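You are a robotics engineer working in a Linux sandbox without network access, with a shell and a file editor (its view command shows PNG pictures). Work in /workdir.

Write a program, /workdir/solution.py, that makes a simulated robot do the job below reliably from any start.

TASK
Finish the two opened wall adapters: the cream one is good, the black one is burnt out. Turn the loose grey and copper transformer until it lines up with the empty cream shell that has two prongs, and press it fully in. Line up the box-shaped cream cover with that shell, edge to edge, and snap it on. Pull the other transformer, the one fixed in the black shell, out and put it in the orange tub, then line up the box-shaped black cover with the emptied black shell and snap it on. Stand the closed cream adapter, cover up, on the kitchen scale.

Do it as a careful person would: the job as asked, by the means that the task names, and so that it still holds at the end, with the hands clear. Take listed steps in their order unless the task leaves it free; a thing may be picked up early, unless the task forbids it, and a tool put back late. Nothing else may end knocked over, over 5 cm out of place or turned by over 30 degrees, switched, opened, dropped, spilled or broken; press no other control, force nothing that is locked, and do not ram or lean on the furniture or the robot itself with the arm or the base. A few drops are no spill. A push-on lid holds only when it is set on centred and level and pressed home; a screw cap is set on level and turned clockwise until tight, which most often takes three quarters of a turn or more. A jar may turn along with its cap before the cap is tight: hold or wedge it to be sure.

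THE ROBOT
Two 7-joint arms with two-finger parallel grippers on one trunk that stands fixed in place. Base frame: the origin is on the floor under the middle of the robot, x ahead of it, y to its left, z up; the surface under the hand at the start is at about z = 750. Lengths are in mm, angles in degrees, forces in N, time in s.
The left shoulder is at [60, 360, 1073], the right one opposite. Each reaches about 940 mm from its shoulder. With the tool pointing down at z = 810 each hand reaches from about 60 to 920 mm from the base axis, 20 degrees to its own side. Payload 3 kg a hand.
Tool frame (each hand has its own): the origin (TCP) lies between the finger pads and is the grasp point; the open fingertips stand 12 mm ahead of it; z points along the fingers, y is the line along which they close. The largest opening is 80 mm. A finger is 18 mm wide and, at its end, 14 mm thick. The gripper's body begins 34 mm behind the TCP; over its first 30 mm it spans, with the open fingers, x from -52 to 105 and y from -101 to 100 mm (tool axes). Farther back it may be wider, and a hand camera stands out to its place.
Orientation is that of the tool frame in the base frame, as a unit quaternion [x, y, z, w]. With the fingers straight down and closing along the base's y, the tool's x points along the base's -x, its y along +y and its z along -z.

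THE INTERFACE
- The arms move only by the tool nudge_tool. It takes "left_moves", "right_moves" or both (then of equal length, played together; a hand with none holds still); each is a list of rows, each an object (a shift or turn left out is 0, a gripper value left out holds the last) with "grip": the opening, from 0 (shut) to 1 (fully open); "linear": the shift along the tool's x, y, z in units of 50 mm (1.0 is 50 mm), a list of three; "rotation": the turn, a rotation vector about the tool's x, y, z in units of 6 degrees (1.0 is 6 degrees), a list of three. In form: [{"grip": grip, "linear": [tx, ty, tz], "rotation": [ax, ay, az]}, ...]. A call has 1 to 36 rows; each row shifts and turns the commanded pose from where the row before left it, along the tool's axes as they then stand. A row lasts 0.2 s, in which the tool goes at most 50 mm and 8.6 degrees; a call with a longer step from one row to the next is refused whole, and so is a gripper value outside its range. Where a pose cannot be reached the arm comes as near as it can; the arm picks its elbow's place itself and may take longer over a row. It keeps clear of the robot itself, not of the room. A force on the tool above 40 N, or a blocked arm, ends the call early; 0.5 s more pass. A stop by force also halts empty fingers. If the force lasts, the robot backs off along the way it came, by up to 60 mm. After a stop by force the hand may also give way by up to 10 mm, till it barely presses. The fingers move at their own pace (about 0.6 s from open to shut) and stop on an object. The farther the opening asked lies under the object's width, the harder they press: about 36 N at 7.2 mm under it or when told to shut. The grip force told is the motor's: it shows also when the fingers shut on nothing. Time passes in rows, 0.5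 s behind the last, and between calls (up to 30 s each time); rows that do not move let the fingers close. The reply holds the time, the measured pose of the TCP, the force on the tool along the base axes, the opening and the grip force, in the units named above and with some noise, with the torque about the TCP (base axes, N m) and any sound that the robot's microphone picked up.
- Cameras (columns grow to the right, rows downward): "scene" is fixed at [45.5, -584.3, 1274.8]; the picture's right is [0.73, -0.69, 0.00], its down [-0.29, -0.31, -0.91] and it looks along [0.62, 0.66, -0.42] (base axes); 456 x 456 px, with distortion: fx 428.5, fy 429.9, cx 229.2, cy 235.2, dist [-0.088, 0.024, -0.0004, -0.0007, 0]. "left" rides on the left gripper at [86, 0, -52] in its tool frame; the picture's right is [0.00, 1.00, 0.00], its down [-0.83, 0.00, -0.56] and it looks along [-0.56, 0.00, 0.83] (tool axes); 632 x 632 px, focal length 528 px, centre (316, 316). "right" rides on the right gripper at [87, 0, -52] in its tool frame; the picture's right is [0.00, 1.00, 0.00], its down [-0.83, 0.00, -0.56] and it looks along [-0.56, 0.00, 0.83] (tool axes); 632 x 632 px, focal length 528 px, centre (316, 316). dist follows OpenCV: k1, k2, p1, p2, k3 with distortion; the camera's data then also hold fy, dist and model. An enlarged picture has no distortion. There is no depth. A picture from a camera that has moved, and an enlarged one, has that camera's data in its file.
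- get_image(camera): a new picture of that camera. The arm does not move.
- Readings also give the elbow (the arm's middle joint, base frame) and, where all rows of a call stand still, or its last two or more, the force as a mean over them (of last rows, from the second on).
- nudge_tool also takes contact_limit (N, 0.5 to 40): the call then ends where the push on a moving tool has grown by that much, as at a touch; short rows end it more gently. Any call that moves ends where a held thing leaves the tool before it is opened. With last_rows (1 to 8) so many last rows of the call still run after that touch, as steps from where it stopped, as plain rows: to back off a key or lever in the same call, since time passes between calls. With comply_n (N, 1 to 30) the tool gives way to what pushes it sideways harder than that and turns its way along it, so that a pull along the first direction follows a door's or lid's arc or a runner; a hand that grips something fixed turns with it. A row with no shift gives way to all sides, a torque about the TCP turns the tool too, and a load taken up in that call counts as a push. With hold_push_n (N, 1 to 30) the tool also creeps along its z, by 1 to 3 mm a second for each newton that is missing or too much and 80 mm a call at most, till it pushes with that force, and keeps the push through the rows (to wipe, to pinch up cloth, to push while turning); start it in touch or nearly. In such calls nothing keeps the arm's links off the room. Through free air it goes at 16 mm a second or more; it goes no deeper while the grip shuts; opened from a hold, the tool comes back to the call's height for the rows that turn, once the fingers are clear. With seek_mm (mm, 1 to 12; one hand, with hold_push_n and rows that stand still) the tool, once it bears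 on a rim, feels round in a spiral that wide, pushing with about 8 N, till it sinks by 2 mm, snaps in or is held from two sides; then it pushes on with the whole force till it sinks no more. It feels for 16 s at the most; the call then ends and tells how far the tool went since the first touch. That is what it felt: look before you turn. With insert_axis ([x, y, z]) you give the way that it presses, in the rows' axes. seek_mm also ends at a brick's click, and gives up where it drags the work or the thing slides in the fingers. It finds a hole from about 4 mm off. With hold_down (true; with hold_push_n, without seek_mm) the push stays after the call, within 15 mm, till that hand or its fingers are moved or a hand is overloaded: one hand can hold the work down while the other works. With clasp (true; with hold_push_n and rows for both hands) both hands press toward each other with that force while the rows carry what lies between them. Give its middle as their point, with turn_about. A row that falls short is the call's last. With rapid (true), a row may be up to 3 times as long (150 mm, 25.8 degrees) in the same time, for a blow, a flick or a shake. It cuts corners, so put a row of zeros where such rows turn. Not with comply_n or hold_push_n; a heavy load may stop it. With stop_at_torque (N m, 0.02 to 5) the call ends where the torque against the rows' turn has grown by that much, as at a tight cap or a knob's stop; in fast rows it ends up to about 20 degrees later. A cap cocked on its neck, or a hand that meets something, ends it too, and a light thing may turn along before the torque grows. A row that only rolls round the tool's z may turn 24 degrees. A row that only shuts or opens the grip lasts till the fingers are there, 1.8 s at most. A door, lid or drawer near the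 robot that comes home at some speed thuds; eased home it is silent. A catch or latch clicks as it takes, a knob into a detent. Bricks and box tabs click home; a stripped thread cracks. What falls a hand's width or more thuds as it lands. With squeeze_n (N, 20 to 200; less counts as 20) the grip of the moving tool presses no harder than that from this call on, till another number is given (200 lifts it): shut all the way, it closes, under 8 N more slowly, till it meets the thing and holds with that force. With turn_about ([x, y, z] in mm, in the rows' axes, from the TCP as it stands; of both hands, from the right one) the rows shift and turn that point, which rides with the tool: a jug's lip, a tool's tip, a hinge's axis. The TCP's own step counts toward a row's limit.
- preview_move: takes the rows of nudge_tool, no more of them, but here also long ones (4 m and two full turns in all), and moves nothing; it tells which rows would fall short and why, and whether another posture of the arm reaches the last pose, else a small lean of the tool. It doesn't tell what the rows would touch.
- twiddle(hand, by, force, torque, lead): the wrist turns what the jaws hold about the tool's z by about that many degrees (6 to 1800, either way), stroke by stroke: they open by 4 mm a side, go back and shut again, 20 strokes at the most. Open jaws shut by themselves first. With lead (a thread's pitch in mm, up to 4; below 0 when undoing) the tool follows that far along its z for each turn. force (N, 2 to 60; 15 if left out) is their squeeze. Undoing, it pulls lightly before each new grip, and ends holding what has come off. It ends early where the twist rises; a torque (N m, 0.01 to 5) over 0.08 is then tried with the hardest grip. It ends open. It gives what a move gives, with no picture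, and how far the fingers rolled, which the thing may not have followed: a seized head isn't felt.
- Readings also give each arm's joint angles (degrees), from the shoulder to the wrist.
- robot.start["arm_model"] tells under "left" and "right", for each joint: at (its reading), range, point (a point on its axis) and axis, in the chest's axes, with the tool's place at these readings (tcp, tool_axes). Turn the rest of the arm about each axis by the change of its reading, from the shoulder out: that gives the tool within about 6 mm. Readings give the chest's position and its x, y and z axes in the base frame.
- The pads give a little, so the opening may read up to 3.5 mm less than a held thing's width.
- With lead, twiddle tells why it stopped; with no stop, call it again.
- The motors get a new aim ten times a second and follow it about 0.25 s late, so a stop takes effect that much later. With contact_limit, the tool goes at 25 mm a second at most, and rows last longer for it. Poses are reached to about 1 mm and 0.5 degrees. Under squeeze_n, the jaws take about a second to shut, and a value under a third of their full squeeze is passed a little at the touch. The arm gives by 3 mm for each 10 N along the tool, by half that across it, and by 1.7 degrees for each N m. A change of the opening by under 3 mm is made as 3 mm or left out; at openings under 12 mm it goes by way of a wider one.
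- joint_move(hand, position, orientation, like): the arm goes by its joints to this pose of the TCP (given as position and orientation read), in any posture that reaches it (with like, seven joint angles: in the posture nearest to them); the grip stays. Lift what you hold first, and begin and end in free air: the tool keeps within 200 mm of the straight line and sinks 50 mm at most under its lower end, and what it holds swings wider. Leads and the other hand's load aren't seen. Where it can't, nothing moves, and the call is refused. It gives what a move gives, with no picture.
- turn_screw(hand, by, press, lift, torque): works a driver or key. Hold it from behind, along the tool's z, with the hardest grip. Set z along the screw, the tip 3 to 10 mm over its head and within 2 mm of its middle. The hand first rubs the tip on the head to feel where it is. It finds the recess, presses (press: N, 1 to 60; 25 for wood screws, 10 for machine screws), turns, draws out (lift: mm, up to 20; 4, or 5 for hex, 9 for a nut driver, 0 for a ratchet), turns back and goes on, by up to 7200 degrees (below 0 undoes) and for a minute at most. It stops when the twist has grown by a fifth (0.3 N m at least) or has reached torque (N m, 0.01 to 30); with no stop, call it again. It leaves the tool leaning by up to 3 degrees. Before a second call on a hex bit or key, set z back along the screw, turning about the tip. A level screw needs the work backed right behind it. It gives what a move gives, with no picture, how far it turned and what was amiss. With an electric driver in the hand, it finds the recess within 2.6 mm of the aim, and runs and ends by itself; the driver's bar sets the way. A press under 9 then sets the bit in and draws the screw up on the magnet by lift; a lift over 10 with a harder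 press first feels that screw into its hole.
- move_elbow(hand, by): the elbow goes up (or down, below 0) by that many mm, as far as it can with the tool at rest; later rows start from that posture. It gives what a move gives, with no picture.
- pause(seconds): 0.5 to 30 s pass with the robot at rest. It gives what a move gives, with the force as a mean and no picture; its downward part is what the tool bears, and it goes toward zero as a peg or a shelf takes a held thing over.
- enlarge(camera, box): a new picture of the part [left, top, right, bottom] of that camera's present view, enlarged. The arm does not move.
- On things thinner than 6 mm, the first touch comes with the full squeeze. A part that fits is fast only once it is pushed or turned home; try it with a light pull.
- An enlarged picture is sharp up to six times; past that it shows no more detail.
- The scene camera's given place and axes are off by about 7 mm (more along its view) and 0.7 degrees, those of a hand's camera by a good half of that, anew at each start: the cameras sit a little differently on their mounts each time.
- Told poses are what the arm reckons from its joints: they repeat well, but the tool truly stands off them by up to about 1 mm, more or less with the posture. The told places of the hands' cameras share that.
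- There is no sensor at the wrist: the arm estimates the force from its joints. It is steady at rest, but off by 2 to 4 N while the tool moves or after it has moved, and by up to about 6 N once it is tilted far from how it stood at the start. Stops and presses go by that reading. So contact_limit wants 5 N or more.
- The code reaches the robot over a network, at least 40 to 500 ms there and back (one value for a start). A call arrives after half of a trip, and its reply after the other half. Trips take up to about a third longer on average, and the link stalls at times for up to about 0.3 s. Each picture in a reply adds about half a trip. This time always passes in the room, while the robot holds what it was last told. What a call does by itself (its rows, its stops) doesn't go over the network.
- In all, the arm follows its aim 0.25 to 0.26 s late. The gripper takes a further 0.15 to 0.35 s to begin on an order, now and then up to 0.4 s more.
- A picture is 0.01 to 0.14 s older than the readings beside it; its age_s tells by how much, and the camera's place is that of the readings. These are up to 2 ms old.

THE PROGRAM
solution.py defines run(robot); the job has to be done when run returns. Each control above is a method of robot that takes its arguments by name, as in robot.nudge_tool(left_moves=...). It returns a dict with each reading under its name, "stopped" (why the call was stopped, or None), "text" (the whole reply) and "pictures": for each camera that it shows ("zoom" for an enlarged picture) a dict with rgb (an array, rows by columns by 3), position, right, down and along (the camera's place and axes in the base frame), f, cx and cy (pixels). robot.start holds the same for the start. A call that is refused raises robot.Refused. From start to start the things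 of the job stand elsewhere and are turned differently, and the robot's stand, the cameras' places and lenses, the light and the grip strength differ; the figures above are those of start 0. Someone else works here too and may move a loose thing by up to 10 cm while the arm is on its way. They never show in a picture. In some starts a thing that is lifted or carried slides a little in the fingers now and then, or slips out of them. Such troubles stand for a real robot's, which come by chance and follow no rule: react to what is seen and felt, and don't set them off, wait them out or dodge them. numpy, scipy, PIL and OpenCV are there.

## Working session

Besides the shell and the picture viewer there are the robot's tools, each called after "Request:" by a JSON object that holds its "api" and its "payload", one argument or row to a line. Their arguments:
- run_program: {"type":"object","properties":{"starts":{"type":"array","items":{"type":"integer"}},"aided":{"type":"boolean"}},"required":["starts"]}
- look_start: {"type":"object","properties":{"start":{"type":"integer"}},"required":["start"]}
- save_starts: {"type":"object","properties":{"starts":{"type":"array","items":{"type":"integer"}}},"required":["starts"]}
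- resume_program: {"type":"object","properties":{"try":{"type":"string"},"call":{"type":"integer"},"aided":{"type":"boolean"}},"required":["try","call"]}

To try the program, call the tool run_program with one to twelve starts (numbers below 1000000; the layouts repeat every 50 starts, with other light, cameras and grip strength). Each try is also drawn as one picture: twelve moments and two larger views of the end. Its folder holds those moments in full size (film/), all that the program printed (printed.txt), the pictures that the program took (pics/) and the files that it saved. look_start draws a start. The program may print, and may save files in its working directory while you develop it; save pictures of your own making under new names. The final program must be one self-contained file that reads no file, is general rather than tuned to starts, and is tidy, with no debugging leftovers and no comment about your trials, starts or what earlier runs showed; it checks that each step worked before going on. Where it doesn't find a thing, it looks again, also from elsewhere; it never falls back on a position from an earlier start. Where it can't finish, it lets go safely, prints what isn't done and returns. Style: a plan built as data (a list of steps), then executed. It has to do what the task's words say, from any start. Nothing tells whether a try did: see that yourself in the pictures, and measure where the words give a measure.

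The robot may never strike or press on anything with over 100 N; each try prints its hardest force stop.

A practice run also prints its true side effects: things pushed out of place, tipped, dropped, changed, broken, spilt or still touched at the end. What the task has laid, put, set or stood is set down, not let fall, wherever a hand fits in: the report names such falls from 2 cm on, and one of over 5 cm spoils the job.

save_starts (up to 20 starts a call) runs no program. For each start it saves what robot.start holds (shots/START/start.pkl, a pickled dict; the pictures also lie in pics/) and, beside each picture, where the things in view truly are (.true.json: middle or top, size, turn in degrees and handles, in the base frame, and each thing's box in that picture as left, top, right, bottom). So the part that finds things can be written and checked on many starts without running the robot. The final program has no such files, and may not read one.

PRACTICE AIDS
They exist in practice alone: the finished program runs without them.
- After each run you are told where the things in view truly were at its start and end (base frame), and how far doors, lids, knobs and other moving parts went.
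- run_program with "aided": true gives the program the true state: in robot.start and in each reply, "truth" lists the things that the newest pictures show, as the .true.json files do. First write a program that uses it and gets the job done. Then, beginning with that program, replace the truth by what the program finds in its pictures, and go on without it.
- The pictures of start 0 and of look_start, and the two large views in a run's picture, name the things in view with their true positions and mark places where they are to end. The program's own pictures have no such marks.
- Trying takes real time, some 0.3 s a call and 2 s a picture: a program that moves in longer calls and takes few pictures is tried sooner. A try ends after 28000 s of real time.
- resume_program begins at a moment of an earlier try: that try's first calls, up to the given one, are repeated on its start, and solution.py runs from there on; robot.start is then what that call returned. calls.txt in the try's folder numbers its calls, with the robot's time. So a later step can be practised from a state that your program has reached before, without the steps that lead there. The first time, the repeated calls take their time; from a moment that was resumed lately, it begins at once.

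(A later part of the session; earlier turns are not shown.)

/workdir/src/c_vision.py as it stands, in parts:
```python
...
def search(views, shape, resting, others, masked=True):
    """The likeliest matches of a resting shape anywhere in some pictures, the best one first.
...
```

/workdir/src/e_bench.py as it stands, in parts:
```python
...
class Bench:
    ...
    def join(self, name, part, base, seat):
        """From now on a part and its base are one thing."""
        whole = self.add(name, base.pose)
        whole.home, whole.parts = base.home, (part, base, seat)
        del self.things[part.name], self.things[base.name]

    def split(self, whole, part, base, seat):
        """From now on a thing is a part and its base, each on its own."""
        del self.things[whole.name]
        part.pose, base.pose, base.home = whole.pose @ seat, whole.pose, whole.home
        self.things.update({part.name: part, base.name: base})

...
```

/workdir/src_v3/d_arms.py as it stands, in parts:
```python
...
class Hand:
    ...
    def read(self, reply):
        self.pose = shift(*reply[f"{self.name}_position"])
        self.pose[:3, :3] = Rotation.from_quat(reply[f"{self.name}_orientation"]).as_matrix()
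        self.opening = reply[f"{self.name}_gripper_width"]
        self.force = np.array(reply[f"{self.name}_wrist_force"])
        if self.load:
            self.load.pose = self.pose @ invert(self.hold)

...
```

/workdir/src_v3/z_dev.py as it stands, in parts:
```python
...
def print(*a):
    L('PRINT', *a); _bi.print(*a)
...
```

Request:
{"api": "run_program", "payload": {
  "starts": [31,33,7,12,10,6,26,36],
  "aided": true
}}

```text
start 31: the program ran to its end; ended at 1120 s after 743 calls; force stops 119, the hardest at 67 N; side effects: none; picture: runs/035_start31/film.png
truly, at the start (base frame, mm): adapter transformer middle [546.0, -77.0, 769.0], turned -124.0 degrees; cream adapter shell top [473.0, -269.0, 753.0], turned 138.0 degrees; wall adapter middle [475.0, -279.0, 761.0], turned 138.0 degrees; adapter transformer middle [608.0, 73.0, 772.0], turned -90.0 degrees; copper tub middle [830.0, 310.0, 782.0], turned -88.0 degrees; wall adapter middle [607.0, 78.0, 761.0], turned -90.0 degrees; kitchen scale pan top [838.0, 100.0, 768.0], turned -90.0 degrees; adapter cover middle [600.0, 220.0, 765.0], turned -90.0 degrees; adapter cover middle [620.0, -320.0, 765.0], turned -90.0 degrees; kitchen scale tare button middle [734.0, 45.0, 769.0], slid to -0.0 (shut 0.0, open 2.0); kitchen scale middle [820.0, 100.0, 759.0], turned -90.0 degrees
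truly, at the end (base frame, mm): adapter transformer middle [530.0, -275.0, 772.0], turned 137.0 degrees; cream adapter shell top [533.0, -268.0, 753.0], turned 137.0 degrees; wall adapter middle [534.0, -278.0, 761.0], turned 137.0 degrees; adapter transformer middle [608.0, 73.0, 772.0], turned -90.0 degrees; copper tub middle [830.0, 310.0, 782.0], turned -88.0 degrees; wall adapter middle [607.0, 78.0, 761.0], turned -90.0 degrees; adapter cover middle [620.0, -320.0, 765.0], turned -90.0 degrees; power lead middle [864.0, -51.0, 767.0]; coiled antenna cable middle [957.0, -270.0, 762.0], turned -90.0 degrees; adapter cover middle [600.0, 220.0, 765.0], turned -90.0 degrees
truly, parts that move: kitchen scale tare button slides from 0 (shut) to 2 (open) mm: -0 at the start, -0 to -0 on the way, -0 at the end
RES {'flat': 10, 'ty10': 10, 'tx6': 10, 'both': 10, 'grip': 10} {'flat': [40, 56, 40, 40, 40, 40, 45, 40, 53, 40, 40, 40, 50, 43, 59, 53, 67, 42, 40, 44, 40, 50, 47, 46, 57, 40, 43, 40, 47, 40, 40, 40, 40, 40, 40, 40, 40], 'ty10': [40, 42, 40, 40, 65, 40, 40, 40, 42, 48, 40, 40, 43, 40, 40, 40, 48, 40, 40, 40, 40, 40, 40, 40, 40, 40, 40, 45, 40, 40, 45, 40, 40, 40, 40, 40, 41, 40], 'tx6': [40, 40, 40, 40, 40, 40, 40, 40, 40, 40, 40, 40, 40, 40, 40, 40, 40, 40], 'both': [40, 40, 40, 40, 40, 40, 40, 40, 40, 40, 40, 40, 40, 40, 40, 40, 40, 40, 40, 40, 40, 40, 40, 40], 'grip': [44], 'close': [40]}
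calls 743 pics 37 robot s 1120.0 real s 1301

start 33: the program ran to its end; ended at 886 s after 746 calls; force stops 96, the hardest at 57 N; side effects: none; picture: runs/035_start33/film.png
truly, at the start (base frame, mm): adapter transformer middle [479.0, -17.0, 769.0], turned 60.0 degrees; cream adapter shell top [499.0, -361.0, 753.0], turned 151.0 degrees; wall adapter middle [503.0, -371.0, 761.0], turned 151.0 degrees; adapter transformer middle [608.0, 23.0, 772.0], turned -90.0 degrees; copper tub middle [614.0, 322.0, 782.0], turned -177.0 degrees; wall adapter middle [607.0, 28.0, 761.0], turned -90.0 degrees; kitchen scale pan top [838.0, 50.0, 768.0], turned -90.0 degrees; adapter cover middle [600.0, 170.0, 765.0], turned -90.0 degrees; adapter cover middle [620.0, -370.0, 765.0], turned -90.0 degrees; small copper coil middle [645.0, 283.0, 760.0], turned -179.0 degrees; kitchen scale tare button middle [734.0, -5.0, 769.0], slid to -0.0 (shut 0.0, open 2.0); kitchen scale middle [820.0, 50.0, 759.0], turned -90.0 degrees
truly, at the end (base frame, mm): adapter transformer middle [511.0, -371.0, 772.0], turned 153.0 degrees; cream adapter shell top [511.0, -363.0, 753.0], turned 152.0 degrees; wall adapter middle [515.0, -372.0, 761.0], turned 152.0 degrees; adapter transformer middle [608.0, 23.0, 772.0], turned -90.0 degrees; copper tub middle [614.0, 322.0, 782.0], turned -177.0 degrees; wall adapter middle [607.0, 28.0, 761.0], turned -90.0 degrees; kitchen scale pan top [838.0, 50.0, 768.0], turned -90.0 degrees; adapter cover middle [620.0, -370.0, 765.0], turned -90.0 degrees; bundled power cord middle [768.0, -153.0, 763.0], turned -90.0 degrees; gold cable connector middle [873.0, -372.0, 756.0], turned -167.0 degrees; kitchen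 scale tare button middle [734.0, -5.0, 769.0], slid to -0.0 (shut 0.0, open 2.0); small copper coil middle [645.0, 283.0, 760.0], turned -179.0 degrees; power lead middle [864.0, -101.0, 767.0]
truly, parts that move: kitchen scale tare button slides from 0 (shut) to 2 (open) mm: -0 at the start, -0 to -0 on the way, -0 at the end
RES {'flat': 10, 'ty10': 10, 'tx6': 10, 'both': 10, 'grip': 10} {'flat': [50, 50, 57, 45, 47, 45, 57, 55, 49, 54, 40, 42, 52, 54, 40, 53, 40, 40, 40, 40, 40, 40, 40, 40, 40, 44, 40, 40, 40, 47, 40, 40, 50, 46], 'ty10': [40, 40, 46, 43, 42, 40, 42, 41, 40, 42, 40, 40, 40, 41, 40, 44, 40, 40, 40, 47, 40, 40, 40, 44, 40, 40, 46, 40, 40, 40, 40], 'both': [40, 40, 40, 40, 40, 40, 40, 40, 40, 40, 40, 40, 40, 40, 40, 40], 'tx6': [40, 40, 40, 40, 40, 40, 40, 40, 40, 40, 40, 40, 40, 40, 40]}
calls 746 pics 37 robot s 885.8 real s 1025

start 7: the program ran to its end; ended at 891 s after 746 calls; force stops 84, the hardest at 77 N; side effects: none; picture: runs/035_start7/film.png
truly, at the start (base frame, mm): adapter transformer middle [666.0, -282.0, 769.0], turned -22.0 degrees; cream adapter shell top [441.0, -75.0, 753.0], turned 89.0 degrees; wall adapter middle [434.0, -83.0, 761.0], turned 89.0 degrees; adapter transformer middle [558.0, 73.0, 772.0], turned -90.0 degrees; copper tub middle [780.0, 310.0, 782.0], turned -88.0 degrees; wall adapter middle [557.0, 78.0, 761.0], turned -90.0 degrees; kitchen scale pan top [788.0, 100.0, 768.0], turned -90.0 degrees; adapter cover middle [550.0, 220.0, 765.0], turned -90.0 degrees; adapter cover middle [570.0, -320.0, 765.0], turned -90.0 degrees; kitchen scale tare button middle [684.0, 45.0, 769.0], slid to -0.0 (shut 0.0, open 2.0); bundled power cord middle [718.0, -102.0, 763.0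], turned -90.0 degrees; small copper coil middle [820.0, 340.0, 760.0], turned -90.0 degrees; kitchen scale middle [770.0, 100.0, 759.0], turned -90.0 degrees; boards tub middle [784.0, 500.0, 782.0], turned -92.0 degrees
truly, at the end (base frame, mm): adapter transformer middle [451.0, -77.0, 772.0], turned 91.0 degrees; cream adapter shell top [458.0, -74.0, 753.0], turned 91.0 degrees; wall adapter middle [452.0, -82.0, 761.0], turned 91.0 degrees; adapter transformer middle [558.0, 73.0, 772.0], turned -90.0 degrees; copper tub middle [780.0, 310.0, 782.0], turned -88.0 degrees; wall adapter middle [557.0, 78.0, 761.0], turned -90.0 degrees; bundled power cord middle [718.0, -102.0, 763.0], turned -90.0 degrees; adapter cover middle [550.0, 220.0, 765.0], turned -90.0 degrees; kitchen scale middle [770.0, 100.0, 759.0], turned -90.0 degrees
truly, parts that move: kitchen scale tare button slides from 0 (shut) to 2 (open) mm: -0 at the start, -0 to -0 on the way, -0 at the end
RES {'flat': 10, 'ty10': 10, 'tx6': 10, 'both': 10, 'grip': 10} {'ty10': [43, 77, 41, 40, 40, 45, 40, 40, 40, 40, 40, 40, 40, 40, 40, 40, 40, 40, 40, 40, 40, 40, 45, 40, 40, 40, 46, 40, 40, 40, 40, 40, 74], 'both': [40, 40, 40, 40, 40, 40, 40, 40, 40, 40, 40, 40, 40], 'close': [40, 40], 'flat': [55, 40, 40, 40, 42, 40, 40, 55, 53, 40, 43, 41, 40, 48, 40, 43, 46, 44, 40, 41, 40, 40, 40, 40, 40, 40], 'tx6': [40, 40, 40, 40, 40, 40, 40, 40, 40], 'grip': [45]}
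calls 746 pics 37 robot s 891.1 real s 1062

start 12: the program ran to its end; ended at 899 s after 804 calls; force stops 108, the hardest at 51 N; side effects: none; picture: runs/035_start12/film.png
truly, at the start (base frame, mm): adapter transformer middle [578.0, -234.0, 769.0], turned -31.0 degrees; cream adapter shell top [537.0, -491.0, 753.0], turned 172.0 degrees; wall adapter middle [544.0, -499.0, 761.0], turned 172.0 degrees; adapter transformer middle [558.0, 23.0, 772.0], turned -90.0 degrees; copper tub middle [780.0, 260.0, 782.0], turned -88.0 degrees; wall adapter middle [557.0, 28.0, 761.0], turned -90.0 degrees; kitchen scale pan top [788.0, 50.0, 768.0], turned -90.0 degrees; adapter cover middle [570.0, -370.0, 765.0], turned -90.0 degrees; adapter cover middle [550.0, 170.0, 765.0], turned -90.0 degrees; kitchen scale tare button middle [684.0, -5.0, 769.0], slid to -0.0 (shut 0.0, open 2.0); kitchen scale middle [770.0, 50.0, 759.0], turned -90.0 degrees; small copper coil middle [820.0, 290.0, 760.0], turned -90.0 degrees; bundled power cord middle [718.0, -152.0, 763.0], turned -90.0 degrees
truly, at the end (base frame, mm): adapter transformer middle [556.0, -509.0, 772.0], turned 174.0 degrees; cream adapter shell top [554.0, -501.0, 753.0], turned 174.0 degrees; wall adapter middle [561.0, -508.0, 761.0], turned 174.0 degrees; adapter transformer middle [558.0, 23.0, 772.0], turned -90.0 degrees; copper tub middle [780.0, 260.0, 782.0], turned -88.0 degrees; wall adapter middle [557.0, 28.0, 761.0], turned -90.0 degrees; kitchen scale pan top [788.0, 50.0, 768.0], turned -90.0 degrees; adapter cover middle [570.0, -370.0, 765.0], turned -90.0 degrees; gold cable connector middle [823.0, -372.0, 756.0], turned -167.0 degrees; bundled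 power cord middle [718.0, -152.0, 763.0], turned -90.0 degrees; adapter cover middle [550.0, 170.0, 765.0], turned -90.0 degrees
truly, parts that move: kitchen scale tare button slides from 0 (shut) to 2 (open) mm: -0 at the start, -0 to -0 on the way, -0 at the end
Trouble (press the loose transformer into the cream shell): the loose transformer slipped out of the fingers.
Trouble (press the loose transformer into the cream shell): the loose transformer slipped out of the fingers.
RES {'flat': 10, 'ty10': 10, 'tx6': 10, 'both': 10, 'grip': 10} {'flat': [40, 48, 40, 42, 40, 40, 42, 40, 42, 43, 40, 44, 40, 40, 40, 40, 45, 40, 40, 40, 40, 40, 40, 40, 42, 40, 51, 40, 40, 40, 40, 40, 40, 40, 40, 40, 40, 40, 40], 'ty10': [40, 41, 44, 51, 49, 40, 40, 40, 46, 40, 40, 40, 40, 40, 44, 40, 40, 40, 40, 40, 40, 40, 40, 40, 40, 40, 46, 40, 40, 40, 40, 40], 'tx6': [40, 40, 40, 40, 40, 40, 40, 40, 40, 40, 40, 40, 40, 40, 40, 40, 40, 40, 40, 40, 40, 40], 'both': [40, 40, 40, 40, 40, 40, 40, 40, 40, 40, 40, 40, 40], 'grip': [42, 43]}
calls 804 pics 50 robot s 898.6 real s 1135

start 10: the program ran to its end; ended at 888 s after 750 calls; force stops 106, the hardest at 71 N; side effects: none; picture: runs/035_start10/film.png
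truly, at the start (base frame, mm): adapter transformer middle [570.0, -69.0, 769.0], turned -112.0 degrees; cream adapter shell top [380.0, -40.0, 753.0], turned -55.0 degrees; wall adapter middle [381.0, -30.0, 761.0], turned -55.0 degrees; adapter transformer middle [508.0, 73.0, 772.0], turned -90.0 degrees; copper tub middle [730.0, 310.0, 782.0], turned -88.0 degrees; wall adapter middle [507.0, 78.0, 761.0], turned -90.0 degrees; kitchen scale pan top [738.0, 100.0, 768.0], turned -90.0 degrees; adapter cover middle [500.0, 220.0, 765.0], turned -90.0 degrees; bundled power cord middle [668.0, -102.0, 763.0], turned -90.0 degrees; cord strain relief middle [819.0, -47.0, 818.0], turned -81.0 degrees; adapter cover middle [520.0, -320.0, 765.0], turned -90.0 degrees; power lead middle [764.0, -51.0, 767.0]; inner power wire middle [856.0, -50.0, 820.0]; gold cable connector middle [773.0, -322.0, 756.0], turned -167.0 degrees; kitchen scale tare button middle [634.0, 45.0, 769.0], slid to -0.0 (shut 0.0, open 2.0); antenna cable end middle [810.0, -305.0, 761.0]
truly, at the end (base frame, mm): adapter transformer middle [402.0, -20.0, 772.0], turned -44.0 degrees; cream adapter shell top [399.0, -28.0, 753.0], turned -43.0 degrees; wall adapter middle [398.0, -18.0, 761.0], turned -43.0 degrees; adapter transformer middle [508.0, 73.0, 772.0], turned -90.0 degrees; copper tub middle [730.0, 310.0, 782.0], turned -88.0 degrees; wall adapter middle [507.0, 78.0, 761.0], turned -90.0 degrees; kitchen scale pan top [738.0, 100.0, 768.0], turned -90.0 degrees; kitchen scale tare button middle [634.0, 45.0, 769.0], slid to -0.0 (shut 0.0, open 2.0); adapter cover middle [500.0, 220.0, 765.0], turned -90.0 degrees; bundled power cord middle [668.0, -102.0, 763.0], turned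 -90.0 degrees; adapter cover middle [520.0, -320.0, 765.0], turned -90.0 degrees; kitchen scale middle [720.0, 100.0, 759.0], turned -90.0 degrees; power lead middle [764.0, -51.0, 767.0]; cord strain relief middle [819.0, -47.0, 818.0], turned -81.0 degrees; boards tub middle [734.0, 500.0, 782.0], turned -92.0 degrees
truly, parts that move: kitchen scale tare button slides from 0 (shut) to 2 (open) mm: -0 at the start, -0 to -0 on the way, -0 at the end
RES {'flat': 10, 'ty10': 10, 'tx6': 10, 'both': 10, 'grip': 10} {'flat': [49, 40, 63, 40, 54, 40, 66, 69, 62, 40, 40, 40, 40, 56, 40, 40, 40, 49, 57, 55, 48, 40, 71, 40, 40, 40, 47, 40, 60, 40, 61, 66, 51, 40, 40, 40, 40, 40, 40, 44, 50, 40, 40, 63, 48], 'ty10': [40, 40, 40, 40, 42, 40, 40, 41, 40, 40, 40, 40, 42, 47, 40, 43, 40, 40, 42, 40, 40, 40, 40, 40, 40, 40, 40, 40, 40, 40], 'both': [40, 40, 40, 40, 40, 40, 40, 40, 40, 40, 40, 40, 40, 40, 40, 40, 40, 40, 40, 40, 40, 40], 'grip': [42, 40, 45, 43], 'tx6': [40, 40, 40, 40]}
calls 750 pics 37 robot s 888.0 real s 1093

start 6: the program ran to its end; ended at 940 s after 751 calls; force stops 90, the hardest at 57 N; side effects: none; picture: runs/035_start6/film.png
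truly, at the start (base frame, mm): adapter transformer middle [791.0, -183.0, 769.0], turned 112.0 degrees; cream adapter shell top [482.0, -150.0, 753.0], turned 18.0 degrees; wall adapter middle [472.0, -146.0, 761.0], turned 18.0 degrees; adapter transformer middle [608.0, 123.0, 772.0], turned -90.0 degrees; copper tub middle [831.0, 333.0, 782.0], turned 90.0 degrees; wall adapter middle [607.0, 128.0, 761.0], turned -90.0 degrees; kitchen scale pan top [838.0, 150.0, 768.0], turned -90.0 degrees; adapter cover middle [620.0, -270.0, 765.0], turned -90.0 degrees; adapter cover middle [600.0, 270.0, 765.0], turned -90.0 degrees; bundled power cord middle [768.0, -53.0, 763.0], turned -90.0 degrees
truly, at the end (base frame, mm): adapter transformer middle [500.0, -144.0, 772.0], turned 25.0 degrees; cream adapter shell top [506.0, -149.0, 753.0], turned 26.0 degrees; wall adapter middle [496.0, -147.0, 761.0], turned 26.0 degrees; adapter transformer middle [608.0, 123.0, 772.0], turned -90.0 degrees; copper tub middle [831.0, 333.0, 782.0], turned 90.0 degrees; wall adapter middle [607.0, 128.0, 761.0], turned -90.0 degrees; kitchen scale pan top [838.0, 150.0, 768.0], turned -90.0 degrees; adapter cover middle [620.0, -270.0, 765.0], turned -90.0 degrees; bundled power cord middle [768.0, -53.0, 763.0], turned -90.0 degrees; gold cable connector middle [873.0, -272.0, 756.0], turned -167.0 degrees; power lead middle [864.0, -1.0, 767.0]; adapter cover middle [600.0, 270.0, 765.0], turned -90.0 degrees; kitchen scale middle [820.0, 150.0, 759.0], turned -90.0 degrees
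truly, parts that move: kitchen scale tare button slides from 0 (shut) to 2 (open) mm: -0 at the start, -0 to -0 on the way, -0 at the end
RES {'flat': 10, 'ty10': 10, 'tx6': 10, 'both': 10, 'grip': 10} {'flat': [40, 44, 49, 44, 50, 47, 47, 44, 40, 40, 40, 41, 40, 44, 40, 40, 54, 54, 40, 40, 40, 40, 40, 40, 40, 40, 40, 40, 52, 40, 40, 40, 43], 'ty10': [49, 40, 40, 43, 40, 53, 47, 40, 40, 40, 42, 40, 40, 40, 40, 40, 40, 50, 44, 40, 40, 40, 40, 40, 40, 40, 42, 42, 45, 40, 57], 'tx6': [40, 40, 40, 40, 40, 40, 40, 40, 40, 40, 40, 40, 40], 'both': [40, 40, 40, 40, 40, 40, 40, 40, 40, 40, 40, 40], 'grip': [42]}
calls 751 pics 37 robot s 939.4 real s 1104

start 26: the program ran to its end; ended at 781 s after 760 calls; force stops 78, the hardest at 65 N; side effects: none; picture: runs/035_start26/film.png
truly, at the start (base frame, mm): adapter transformer middle [360.0, -49.0, 769.0], turned 3.0 degrees; cream adapter shell top [466.0, -210.0, 753.0], turned 22.0 degrees; wall adapter middle [456.0, -207.0, 761.0], turned 22.0 degrees; adapter transformer middle [408.0, 73.0, 772.0], turned -90.0 degrees; copper tub middle [854.0, 410.0, 782.0], turned -179.0 degrees; wall adapter middle [407.0, 78.0, 761.0], turned -90.0 degrees; kitchen scale pan top [638.0, 100.0, 768.0], turned -90.0 degrees; boards tub middle [634.0, 500.0, 782.0], turned -92.0 degrees; small circuit board middle [670.0, 500.0, 761.0], turned -78.0 degrees; kitchen scale middle [620.0, 100.0, 759.0], turned -90.0 degrees; adapter cover middle [400.0, 220.0, 765.0], turned -90.0 degrees; bundled power cord middle [568.0, -102.0, 763.0], turned -90.0 degrees; cord strain relief middle [719.0, -47.0, 818.0], turned -81.0 degrees; slim hard drive middle [844.0, 171.0, 788.0], turned 47.0 degrees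; adapter cover middle [420.0, -320.0, 765.0], turned -90.0 degrees; inner power wire middle [756.0, -50.0, 820.0]
truly, at the end (base frame, mm): adapter transformer middle [474.0, -200.0, 772.0], turned 24.0 degrees; cream adapter shell top [480.0, -206.0, 753.0], turned 25.0 degrees; wall adapter middle [470.0, -203.0, 761.0], turned 25.0 degrees; adapter transformer middle [408.0, 73.0, 772.0], turned -90.0 degrees; copper tub middle [854.0, 410.0, 782.0], turned -179.0 degrees; wall adapter middle [407.0, 78.0, 761.0], turned -90.0 degrees; kitchen scale pan top [638.0, 100.0, 768.0], turned -90.0 degrees; adapter cover middle [420.0, -320.0, 765.0], turned -90.0 degrees; bundled power cord middle [568.0, -102.0, 763.0], turned -90.0 degrees; gold cable connector middle [673.0, -322.0, 756.0], turned -167.0 degrees; power lead middle [664.0, -51.0, 767.0]; antenna cable end middle [710.0, -305.0, 761.0]; coiled antenna cable middle [757.0, -270.0, 762.0], turned -90.0 degrees; cord strain relief middle [719.0, -47.0, 818.0], turned -81.0 degrees; antenna lead middle [757.0, -296.0, 774.0]; inner power wire middle [756.0, -50.0, 820.0]
truly, parts that move: kitchen scale tare button slides from 0 (shut) to 2 (open) mm: -0 at the start, -0 to -0 on the way, -0 at the end
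Trouble (press the loose transformer into the cream shell): the loose transformer slipped out of the fingers.
RES {'flat': 10, 'ty10': 10, 'tx6': 10, 'both': 10, 'grip': 10} {'flat': [44, 40, 50, 52, 40, 62, 40, 49, 52, 65, 40, 40, 46, 40, 55, 59, 52, 54, 40, 40, 40, 60, 40, 40, 40, 40, 40, 40, 40], 'ty10': [51, 51, 54, 49, 40, 50, 48, 40, 42, 40, 49, 40, 40, 50, 51, 53, 40, 40, 49, 40, 40, 47], 'tx6': [40, 40, 40, 40, 40, 40, 40, 40], 'both': [40, 40, 40, 40, 40, 40, 40, 40, 40, 40, 40, 40, 40, 40, 40], 'close': [40, 40], 'grip': [42]}
calls 760 pics 41 robot s 781.0 real s 959

start 36: the program ran to its end; ended at 1013 s after 804 calls; force stops 120, the hardest at 42 N; side effects: none; picture: runs/035_start36/film.png
truly, at the start (base frame, mm): adapter transformer middle [591.0, -222.0, 769.0], turned -130.0 degrees; cream adapter shell top [689.0, -263.0, 753.0], turned -94.0 degrees; wall adapter middle [696.0, -256.0, 761.0], turned -94.0 degrees; adapter transformer middle [558.0, 73.0, 772.0], turned -90.0 degrees; copper tub middle [780.0, 310.0, 782.0], turned -88.0 degrees; wall adapter middle [557.0, 78.0, 761.0], turned -90.0 degrees; kitchen scale pan top [788.0, 100.0, 768.0], turned -90.0 degrees; adapter cover middle [550.0, 220.0, 765.0], turned -90.0 degrees; adapter cover middle [570.0, -320.0, 765.0], turned -90.0 degrees; kitchen scale tare button middle [684.0, 45.0, 769.0], slid to -0.0 (shut 0.0, open 2.0); kitchen scale middle [770.0, 100.0, 759.0], turned -90.0 degrees; bundled power cord middle [718.0, -102.0, 763.0], turned -90.0 degrees
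truly, at the end (base frame, mm): adapter transformer middle [681.0, -287.0, 772.0], turned -101.0 degrees; cream adapter shell top [673.0, -288.0, 753.0], turned -100.0 degrees; wall adapter middle [681.0, -282.0, 761.0], turned -100.0 degrees; adapter transformer middle [558.0, 73.0, 772.0], turned -90.0 degrees; copper tub middle [780.0, 310.0, 782.0], turned -88.0 degrees; wall adapter middle [557.0, 78.0, 761.0], turned -90.0 degrees; kitchen scale pan top [788.0, 100.0, 768.0], turned -90.0 degrees; adapter cover middle [570.0, -320.0, 765.0], turned -90.0 degrees; gold cable connector middle [823.0, -322.0, 756.0], turned -167.0 degrees; bundled power cord middle [718.0, -102.0, 763.0], turned -90.0 degrees; power lead middle [814.0, -51.0, 767.0]; cord strain relief middle [869.0, -47.0, 818.0], turned -81.0 degrees; kitchen scale tare button middle [684.0, 45.0, 769.0], slid to -0.0 (shut 0.0, open 2.0); inner power wire middle [906.0, -50.0, 820.0]; recorder main board middle [1033.0, -169.0, 867.0], turned -81.0 degrees; kitchen scale middle [770.0, 100.0, 759.0], turned -90.0 degrees
truly, parts that move: kitchen scale tare button slides from 0 (shut) to 2 (open) mm: -0 at the start, -0 to -0 on the way, -0 at the end
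Trouble (press the loose transformer into the cream shell): the loose transformer slipped out of the fingers.
Trouble (press the loose transformer into the cream shell): the loose transformer slipped out of the fingers.
Trouble (press the loose transformer into the cream shell): the loose transformer slipped out of the fingers.
RES {'flat': 10, 'ty10': 10, 'tx6': 10, 'both': 10, 'grip': 10} {'flat': [40, 40, 40, 40, 40, 40, 40, 40, 40, 40, 42, 40, 40, 40, 40, 40, 40, 40, 40, 40, 40, 40, 40, 40, 40, 40, 40, 40, 40, 40, 40, 40, 40, 40, 40, 40, 40, 40, 40, 40], 'ty10': [40, 40, 40, 40, 40, 40, 40, 40, 40, 40, 40, 40, 40, 40, 40, 40, 40, 40, 40, 40, 40, 40, 40, 40, 40, 40, 40, 40, 40, 40, 40, 40, 40, 40, 40, 40, 40, 40, 40, 40, 40, 40, 40, 40, 40, 40, 40, 40, 40, 40, 40, 40, 40, 40, 40], 'tx6': [40, 40, 40, 40, 40, 40, 40, 40, 40, 40, 40, 40], 'both': [40, 40, 40, 40, 40, 40, 40, 40, 40, 40, 40, 40, 40]}
calls 804 pics 49 robot s 1012.6 real s 1200
```

```bash
cd /workdir; grep -n PRESSED runs/035_start33/log.txt | head -6; python - <<'EOF'
import re,glob,collections
L=open('/workdir/runs/035_start33/log.txt').read().split('\n')
idx=[i for i,l in enumerate(L) if 'PRESSED' in l]
for l in L[idx[0]-12:idx[4]+3]:
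    l=re.sub(r"stopped in row (\d+) \(\w+ hand\)",r"S\1",l); l=re.sub(r"the force on the tool passed its limit at (\d+) N.*",r"LIM\1",l); l=re.sub("the force on the tool changed.*","touch",l)
    print(l[:140])
EOF
```

```text
109:[91] PRESSED flat [-0.3  0.8  1.2] (497.9 -361.5 803.5 y61.1 l0.3)
122:[103] PRESSED ty10 [-0.1 -0.3 31.2] (498.1 -363.6 804.6 y60.5 l9.3)
137:[117] PRESSED tx6 [-3.2  1.9 32.2] (497.7 -360.5 803.6 y61.2 l6.4)
150:[129] PRESSED both [-0.4 -3.  31.2] (496.4 -362.9 804.8 y61.7 l11.7)
167:[144] PRESSED grip [ 1.  -0.6 30.8] (503.6 -362.4 792.3 y61.5 l1.2)
183:[159] PRESSED flat [-0.2 -0.7 10.9] (504.9 -363.4 803.5 y61.4 l0.1)
[80]     r 5  (498.1 -360.6 843.9 y60.7 l0.4) F [-0.5, -1.3, -0.5] w 79.5 j7 -57.6 
[81]     r 1  (498.1 -361.1 843.3 y60.6 l0.4) F [0.1, -0.8, 0.2] w 0.0 j7 -57.5 
[82]     r 1  (498.6 -360.4 810.0 y60.7 l0.2) F [0.1, -1.0, -1.2] w 0.0 j7 -56.3 
[83]     r 9 6 (498.5 -360.9 803.9 y61.1 l0.1) F [0.4, -2.0, -1.5] w 8.9 j7 -56.1 ['S6: LIM50
[84]     r 1 30 (498.7 -360.9 805.9 y61.1 l0.1) F [1.7, -1.2, 0.8] w 0.0 j7 -55.9 ['S1: LIM50
[85]     r 1 30 (499.0 -361.3 803.5 y61.1 l0.1) F [0.6, -1.4, 2.1] w 0.0 j7 -56.0 ['S1: LIM57
[86]     r 1 30 (498.8 -361.3 803.6 y61.1 l0.1) F [0.5, -1.6, -0.7] w 0.0 j7 -56.0 ['S1: LIM45
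[87]     r 1 30 (498.9 -361.5 803.5 y61.1 l0.1) F [-0.7, -0.1, -0.3] w 0.0 j7 -56.1 ['S1: LIM47
[88]     r 1 30 (497.7 -361.5 806.4 y61.1 l0.3) F [-1.2, -1.2, 1.8] w 0.0 j7 -56.3 ['S1: LIM45
[89]     r 1 30 (499.0 -361.4 803.6 y61.1 l0.1) F [1.0, -1.1, 0.5] w 0.0 j7 -56.0 ['S1: LIM57
[90]     r 1 30 (498.0 -361.6 803.8 y61.1 l0.3) F [-0.1, -1.4, -2.1] w 0.0 j7 -56.1 ['S1: LIM55
[91]     r 1 30 (497.9 -361.5 803.5 y61.1 l0.3) F [-0.2, -0.2, 0.0] w 0.0 j7 -56.1 ['S1: LIM49
[91] PRESSED flat [-0.3  0.8  1.2] (497.9 -361.5 803.5 y61.1 l0.3)
[92]     r 2  (497.8 -361.3 843.6 y61.1 l0.3) F [-0.1, -1.8, -0.9] w 0.0 j7 -58.6 
[93]     r 2  (497.1 -364.3 844.3 y61.1 l10.0) F [-0.7, -0.9, -0.9] w 0.0 j7 -43.6 
[94]     r 1  (497.2 -362.4 810.7 y61.0 l10.1) F [-0.1, 0.4, -0.7] w 0.0 j7 -40.9 
[95]     r 9 6 (497.8 -363.6 804.9 y60.5 l10.1) F [0.6, -0.6, -0.4] w 0.0 j7 -40.3 ["S6: touch
[96]     r 1 30 (497.8 -363.5 804.8 y60.5 l10.1) F [-0.8, 0.2, -0.7] w 0.0 j7 -40.3 ['S1: LIM40
[97]     r 1 30 (498.3 -363.4 804.8 y60.5 l9.9) F [-3.3, -1.4, 9.8] w 0.0 j7 -40.2 
[98]     r 1 30 (498.3 -363.4 804.7 y60.5 l9.8) F [0.5, -0.9, 11.3] w 0.0 j7 -40.1 
[99]     r 1 30 (498.2 -363.5 804.7 y60.5 l9.6) F [-1.3, 0.5, 18.5] w 0.0 j7 -40.2 
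[100]     r 1 30 (498.2 -363.5 804.7 y60.5 l9.6) F [-2.2, 0.4, 21.2] w 0.0 j7 -40.3 
[101]     r 1 30 (498.2 -363.6 804.7 y60.5 l9.4) F [-0.9, 1.4, 25.5] w 0.0 j7 -40.3 
[102]     r 1 30 (498.1 -363.6 804.6 y60.5 l9.3) F [0.9, 0.6, 27.6] w 0.0 j7 -40.2 
[103]     r 1 30 (498.1 -363.6 804.6 y60.5 l9.3) F [-0.2, 0.1, 30.5] w 0.0 j7 -40.2 
[103] PRESSED ty10 [-0.1 -0.3 31.2] (498.1 -363.6 804.6 y60.5 l9.3)
[104]     r 2  (497.7 -363.4 804.8 y60.7 l9.4) F [0.0, -0.6, 0.1] w 0.0 j7 -40.4 ['S2: LIM40
[105]     r 1  (497.5 -363.9 804.8 y60.7 l9.4) F [0.7, -1.2, -0.1] w 0.0 j7 -40.5 ['S1: LIM46
[106]     r 1  (497.5 -363.6 844.6 y60.5 l9.4) F [-0.4, -1.5, 0.7] w 0.0 j7 -44.1 
[107]     r 2  (497.6 -360.3 843.2 y60.7 l6.1) F [-0.3, -0.5, 0.4] w 0.0 j7 -48.0 
[108]     r 1  (496.9 -360.0 809.7 y60.7 l6.2) F [0.5, -1.6, -0.9] w 0.0 j7 -42.9 
[109]     r 9 6 (497.7 -360.7 803.9 y61.2 l6.0) F [0.3, -1.5, -0.6] w 0.0 j7 -42.9 ["S6: touch
[110]     r 1 30 (497.7 -360.7 803.9 y61.1 l6.0) F [-1.4, -2.0, 8.1] w 0.0 j7 -43.0 
[111]     r 1 30 (497.8 -360.7 803.9 y61.1 l6.0) F [-1.3, -2.0, 8.2] w 0.0 j7 -43.1 
[112]     r 1 30 (497.6 -360.6 803.8 y61.1 l6.2) F [0.4, -0.2, 11.5] w 0.0 j7 -42.8 
[113]     r 1 30 (497.7 -360.6 803.7 y61.1 l6.2) F [-1.9, -3.0, 17.6] w 0.0 j7 -42.7 
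[114]     r 1 30 (497.8 -360.6 803.7 y61.2 l6.3) F [-2.5, -0.7, 22.3] w 0.0 j7 -42.7 
[115]     r 1 30 (497.7 -360.5 803.7 y61.2 l6.4) F [-1.2, -1.4, 24.9] w 0.0 j7 -42.4 
[116]     r 1 30 (497.5 -360.4 803.6 y61.2 l6.5) F [-0.4, -2.7, 29.0] w 0.0 j7 -42.2 
[117]     r 1 30 (497.7 -360.5 803.6 y61.2 l6.4) F [-2.7, 0.3, 31.3] w 0.0 j7 -42.4 
[117] PRESSED tx6 [-3.2  1.9 32.2] (497.7 -360.5 803.6 y61.2 l6.4)
[118]     r 2  (494.9 -362.0 830.8 y61.1 l5.9) F [-0.2, -0.8, -1.2] w 0.0 j7 -47.0 
[119]     r 2  (496.1 -363.0 844.1 y61.1 l11.6) F [-1.0, -0.6, -0.4] w 0.0 j7 -34.5 
[120]     r 1  (495.4 -362.6 811.0 y61.6 l11.5) F [0.2, 0.0, 0.3] w 0.0 j7 -30.0 
[121]     r 9 6 (496.3 -362.7 806.5 y61.7 l11.9) F [1.0, -0.4, 0.7] w 0.0 j7 -29.0 ["S6: touch
[122]     r 1 30 (496.6 -363.1 805.2 y61.7 l11.9) F [-2.1, -1.9, 6.8] w 0.0 j7 -28.8 
[123]     r 1 30 (496.5 -363.0 805.1 y61.7 l11.8) F [0.4, -1.5, 9.5] w 0.0 j7 -28.7 
[124]     r 1 30 (496.5 -363.0 805.0 y61.7 l11.8) F [-0.9, -2.3, 14.9] w 0.0 j7 -28.7 
[125]     r 1 30 (496.6 -363.0 805.0 y61.7 l11.8) F [-1.6, -2.5, 18.0] w 0.0 j7 -28.8 
[126]     r 1 30 (496.4 -363.0 804.9 y61.7 l11.7) F [0.5, -0.9, 20.8] w 0.0 j7 -28.6 
[127]     r 1 30 (496.5 -363.0 804.9 y61.7 l11.6) F [-0.7, -1.5, 26.4] w 0.0 j7 -28.6 
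[128]     r 1 30 (496.5 -363.0 804.8 y61.7 l11.6) F [-2.4, -2.2, 31.6] w 0.0 j7 -28.7 
[129]     r 1 30 (496.4 -362.9 804.8 y61.7 l11.7) F [-0.2, -3.0, 31.5] w 0.0 j7 -28.5 
[129] PRESSED both [-0.4 -3.  31.2] (496.4 -362.9 804.8 y61.7 l11.7)
[130]     r 2  (492.8 -364.2 831.2 y61.7 l11.9) F [-0.3, -1.3, -1.1] w 0.0 j7 -32.6 
[131]     r 2  (499.5 -361.0 832.5 y60.9 l0.1) F [-0.5, -1.3, -1.4] w 0.0 j7 -56.8 
[132]     r 1  (499.0 -361.2 832.7 y60.9 l0.2) F [0.2, -0.2, -1.1] w 58.1 j7 -56.6 
[133]   look right v028
[133]   REC v028 open cream adapter True (503.7 -362.9 750.0 y151.5 l0.0) moved 5.6 0.6 ERR(0.2 0.6 0.0 y0.5) tilt0 0.74/0.9 0.65/0.9 0.13/0
[134]     r 2 8 (503.7 -362.5 791.5 y61.5 l0.3) F [0.5, -1.0, 0.0] w 58.1 j7 -55.2 
[135]     r 1  (503.3 -362.6 793.1 y61.5 l0.4) F [-1.3, -1.7, 3.3] w 43.6 j7 -55.2 
[136]     r 1  (503.3 -362.6 793.1 y61.5 l0.4) F [-1.3, -1.7, 3.2] w 43.6 j7 -55.2 
[137]     r 1 30 (503.2 -362.5 793.0 y61.5 l0.5) F [-4.2, -1.5, 10.2] w 43.6 j7 -54.8 
[138]     r 1 30 (503.3 -362.5 792.9 y61.4 l0.5) F [-5.6, -1.4, 13.1] w 43.6 j7 -54.7 
[139]     r 1 30 (503.1 -362.3 792.6 y61.5 l1.1) F [-2.6, 1.7, 15.7] w 43.6 j7 -54.1 
[140]     r 1 30 (503.3 -362.3 792.4 y61.5 l1.1) F [-3.5, -1.3, 19.0] w 43.6 j7 -54.0 
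[141]     r 1 30 (503.4 -362.3 792.3 y61.5 l1.1) F [-4.5, 0.8, 25.7] w 43.6 j7 -54.2 
[142]     r 1 30 (503.5 -362.3 792.3 y61.5 l1.1) F [-3.3, -0.2, 30.2] w 43.6 j7 -54.3 
[143]     r 1 30 (503.6 -362.4 792.3 y61.5 l1.1) F [-2.0, -1.2, 32.5] w 43.6 j7 -54.4 
[144]     r 1 30 (503.6 -362.4 792.3 y61.5 l1.2) F [-0.3, -2.3, 34.0] w 43.6 j7 -54.5 
[144] PRESSED grip [ 1.  -0.6 30.8] (503.6 -362.4 792.3 y61.5 l1.2)
[145]     r 1  (503.6 -362.3 792.3 y61.5 l1.2) F [0.6, -2.1, 31.5] w 43.6 j7 -54.5 
[146]     r 1  (503.4 -362.5 792.2 y61.3 l1.2) F [0.4, -0.8, -1.7] w 57.8 j7 -54.2 
```

```bash
cd /workdir; cat > t30.py <<'EOF'
import re,glob,collections,sys
T=collections.defaultdict(lambda: collections.defaultdict(list))
for f in sorted(glob.glob(f'/workdir/runs/{sys.argv[1]}_*/log.txt')):
    L=[l for l in open(f).read().split('\n')]
    idx=[i for i,l in enumerate(L) if 'PRESSED' in l]
    for i in idx:
        name=L[i].split()[2]
        seq=L[i-9:i]+L[i+1:i+(4 if name=='grip' else 2)]
        for k,l in enumerate(seq):
            m=re.search(r'limit at (\d+)',l)
            T[name][k].append(int(m[1]) if m else 0)
for n,d in T.items():
    print(n.ljust(6),' '.join('%d:%d/%d'%(k,sum(x>0 for x in v),max(v)) for k,v in d.items()), 'n',len(d[0]))
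EOF
python t30.py 035; grep -h -B3 -A2 'limit at' runs/035_start10/log.txt | grep -B3 -A2 'w 4[0-9].* limit at\|w 5[0-9].* limit at' | cut -c1-150 | head -40
```

```text
flat   0:51/66 1:62/71 2:41/69 3:32/63 4:24/65 5:17/57 6:14/57 7:12/55 8:7/49 9:18/60 n 80
ty10   0:55/51 1:65/51 2:41/57 3:27/54 4:22/49 5:13/48 6:9/46 7:7/40 8:3/43 9:25/77 n 80
tx6    0:22/40 1:41/40 2:21/40 3:6/40 4:2/40 5:2/40 6:1/40 7:1/40 8:0/0 9:3/40 n 80
both   0:27/40 1:50/40 2:27/40 3:13/40 4:6/40 5:2/40 6:1/40 7:0/0 8:0/0 9:2/40 n 80
grip   0:0/0 1:0/0 2:0/0 3:0/0 4:0/0 5:0/0 6:0/0 7:0/0 8:9/45 9:1/40 10:1/40 11:0/0 n 80
[140]     r 1 30 (377.9 -39.2 792.4 y36.3 l0.9) F [1.2, 1.6, 20.7] w 43.7 j7 18.7 
[141]     r 1 30 (377.7 -39.4 792.5 y36.4 l0.9) F [-3.1, -4.2, 37.6] w 43.7 j7 18.7 
[142]     r 1 30 (377.7 -39.4 792.5 y36.4 l1.1) F [4.8, 0.3, 27.5] w 43.7 j7 18.8 
[143]     r 1 30 (377.8 -39.4 792.5 y36.3 l1.4) F [2.2, -0.2, 2.8] w 43.7 j7 18.3 ['stopped in row 1 (right hand): the force on the tool passed its li
[143] PRESSED grip [ 1.5 -0.3 -1.6] (377.8 -39.4 792.5 y36.3 l1.4)
[144]     r 1  (377.5 -39.5 792.7 y36.4 l1.3) F [1.1, -0.6, -1.4] w 43.7 j7 18.5 
--
[210]     r 1 30 (382.1 -36.9 792.0 y37.8 l1.5) F [1.5, -2.5, 33.0] w 43.7 j7 17.0 
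[211]     r 1 30 (382.1 -36.9 792.0 y37.8 l1.6) F [2.1, -2.1, 34.2] w 43.7 j7 17.1 
[211] PRESSED grip [ 1.8 -0.8 30.1] (382.1 -36.9 792.0 y37.8 l1.6)
[212]     r 1  (382.0 -36.8 792.1 y37.8 l1.7) F [0.6, -0.1, 1.6] w 43.7 j7 16.9 ['stopped in row 1 (right hand): the force on the tool passed its limi
[212] TROUBLE grip the right hand did not get where it was sent (stopped in row 1 (right hand): the force on the tool passed its limit at 40 N (the re
[213]     r 2  (381.6 -37.0 831.5 y37.8 l1.6) F [0.6, -1.0, -3.1] w 43.7 j7 13.0 
--
[608]     r 1 30 (391.1 -31.4 792.1 y44.0 l0.9) F [-0.4, -3.1, 28.9] w 43.7 j7 16.3 
[609]     r 1 30 (391.0 -31.4 792.1 y44.1 l0.9) F [0.6, -3.2, 32.3] w 43.7 j7 16.4 
[610]     r 1 30 (390.9 -31.4 792.1 y43.9 l0.9) F [3.8, 2.4, 26.2] w 43.7 j7 16.6 
[611]     r 1 30 (390.8 -31.2 792.1 y44.1 l1.1) F [-1.8, -0.4, 4.3] w 43.7 j7 16.1 ['stopped in row 1 (right hand): the force on the tool passed its l
[611] PRESSED grip [-1.3  0.9 -0.8] (390.8 -31.2 792.1 y44.1 l1.1)
[612]     r 1  (390.7 -31.4 792.3 y43.9 l1.0) F [-0.3, -0.1, -1.5] w 43.7 j7 16.5 
--
[676]     r 1 30 (396.1 -28.3 792.2 y45.3 l1.2) F [-1.6, -3.9, 28.6] w 43.7 j7 15.5 
[677]     r 1 30 (396.1 -28.3 792.1 y45.3 l1.2) F [2.4, 0.4, 24.0] w 43.7 j7 15.5 
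[678]     r 1 30 (396.1 -28.3 792.1 y45.4 l1.2) F [-1.5, -2.5, 37.6] w 43.7 j7 15.5 
[679]     r 1 30 (396.1 -28.5 792.1 y45.3 l1.6) F [-0.2, -1.6, 5.6] w 43.7 j7 15.0 ['stopped in row 1 (right hand): the force on the tool passed its l
[679] PRESSED grip [0.1 0.1 0.9] (396.1 -28.5 792.1 y45.3 l1.6)
[680]     r 1  (397.2 -28.1 792.2 y45.3 l1.4) F [0.6, -1.6, -2.3] w 43.7 j7 15.3 
```

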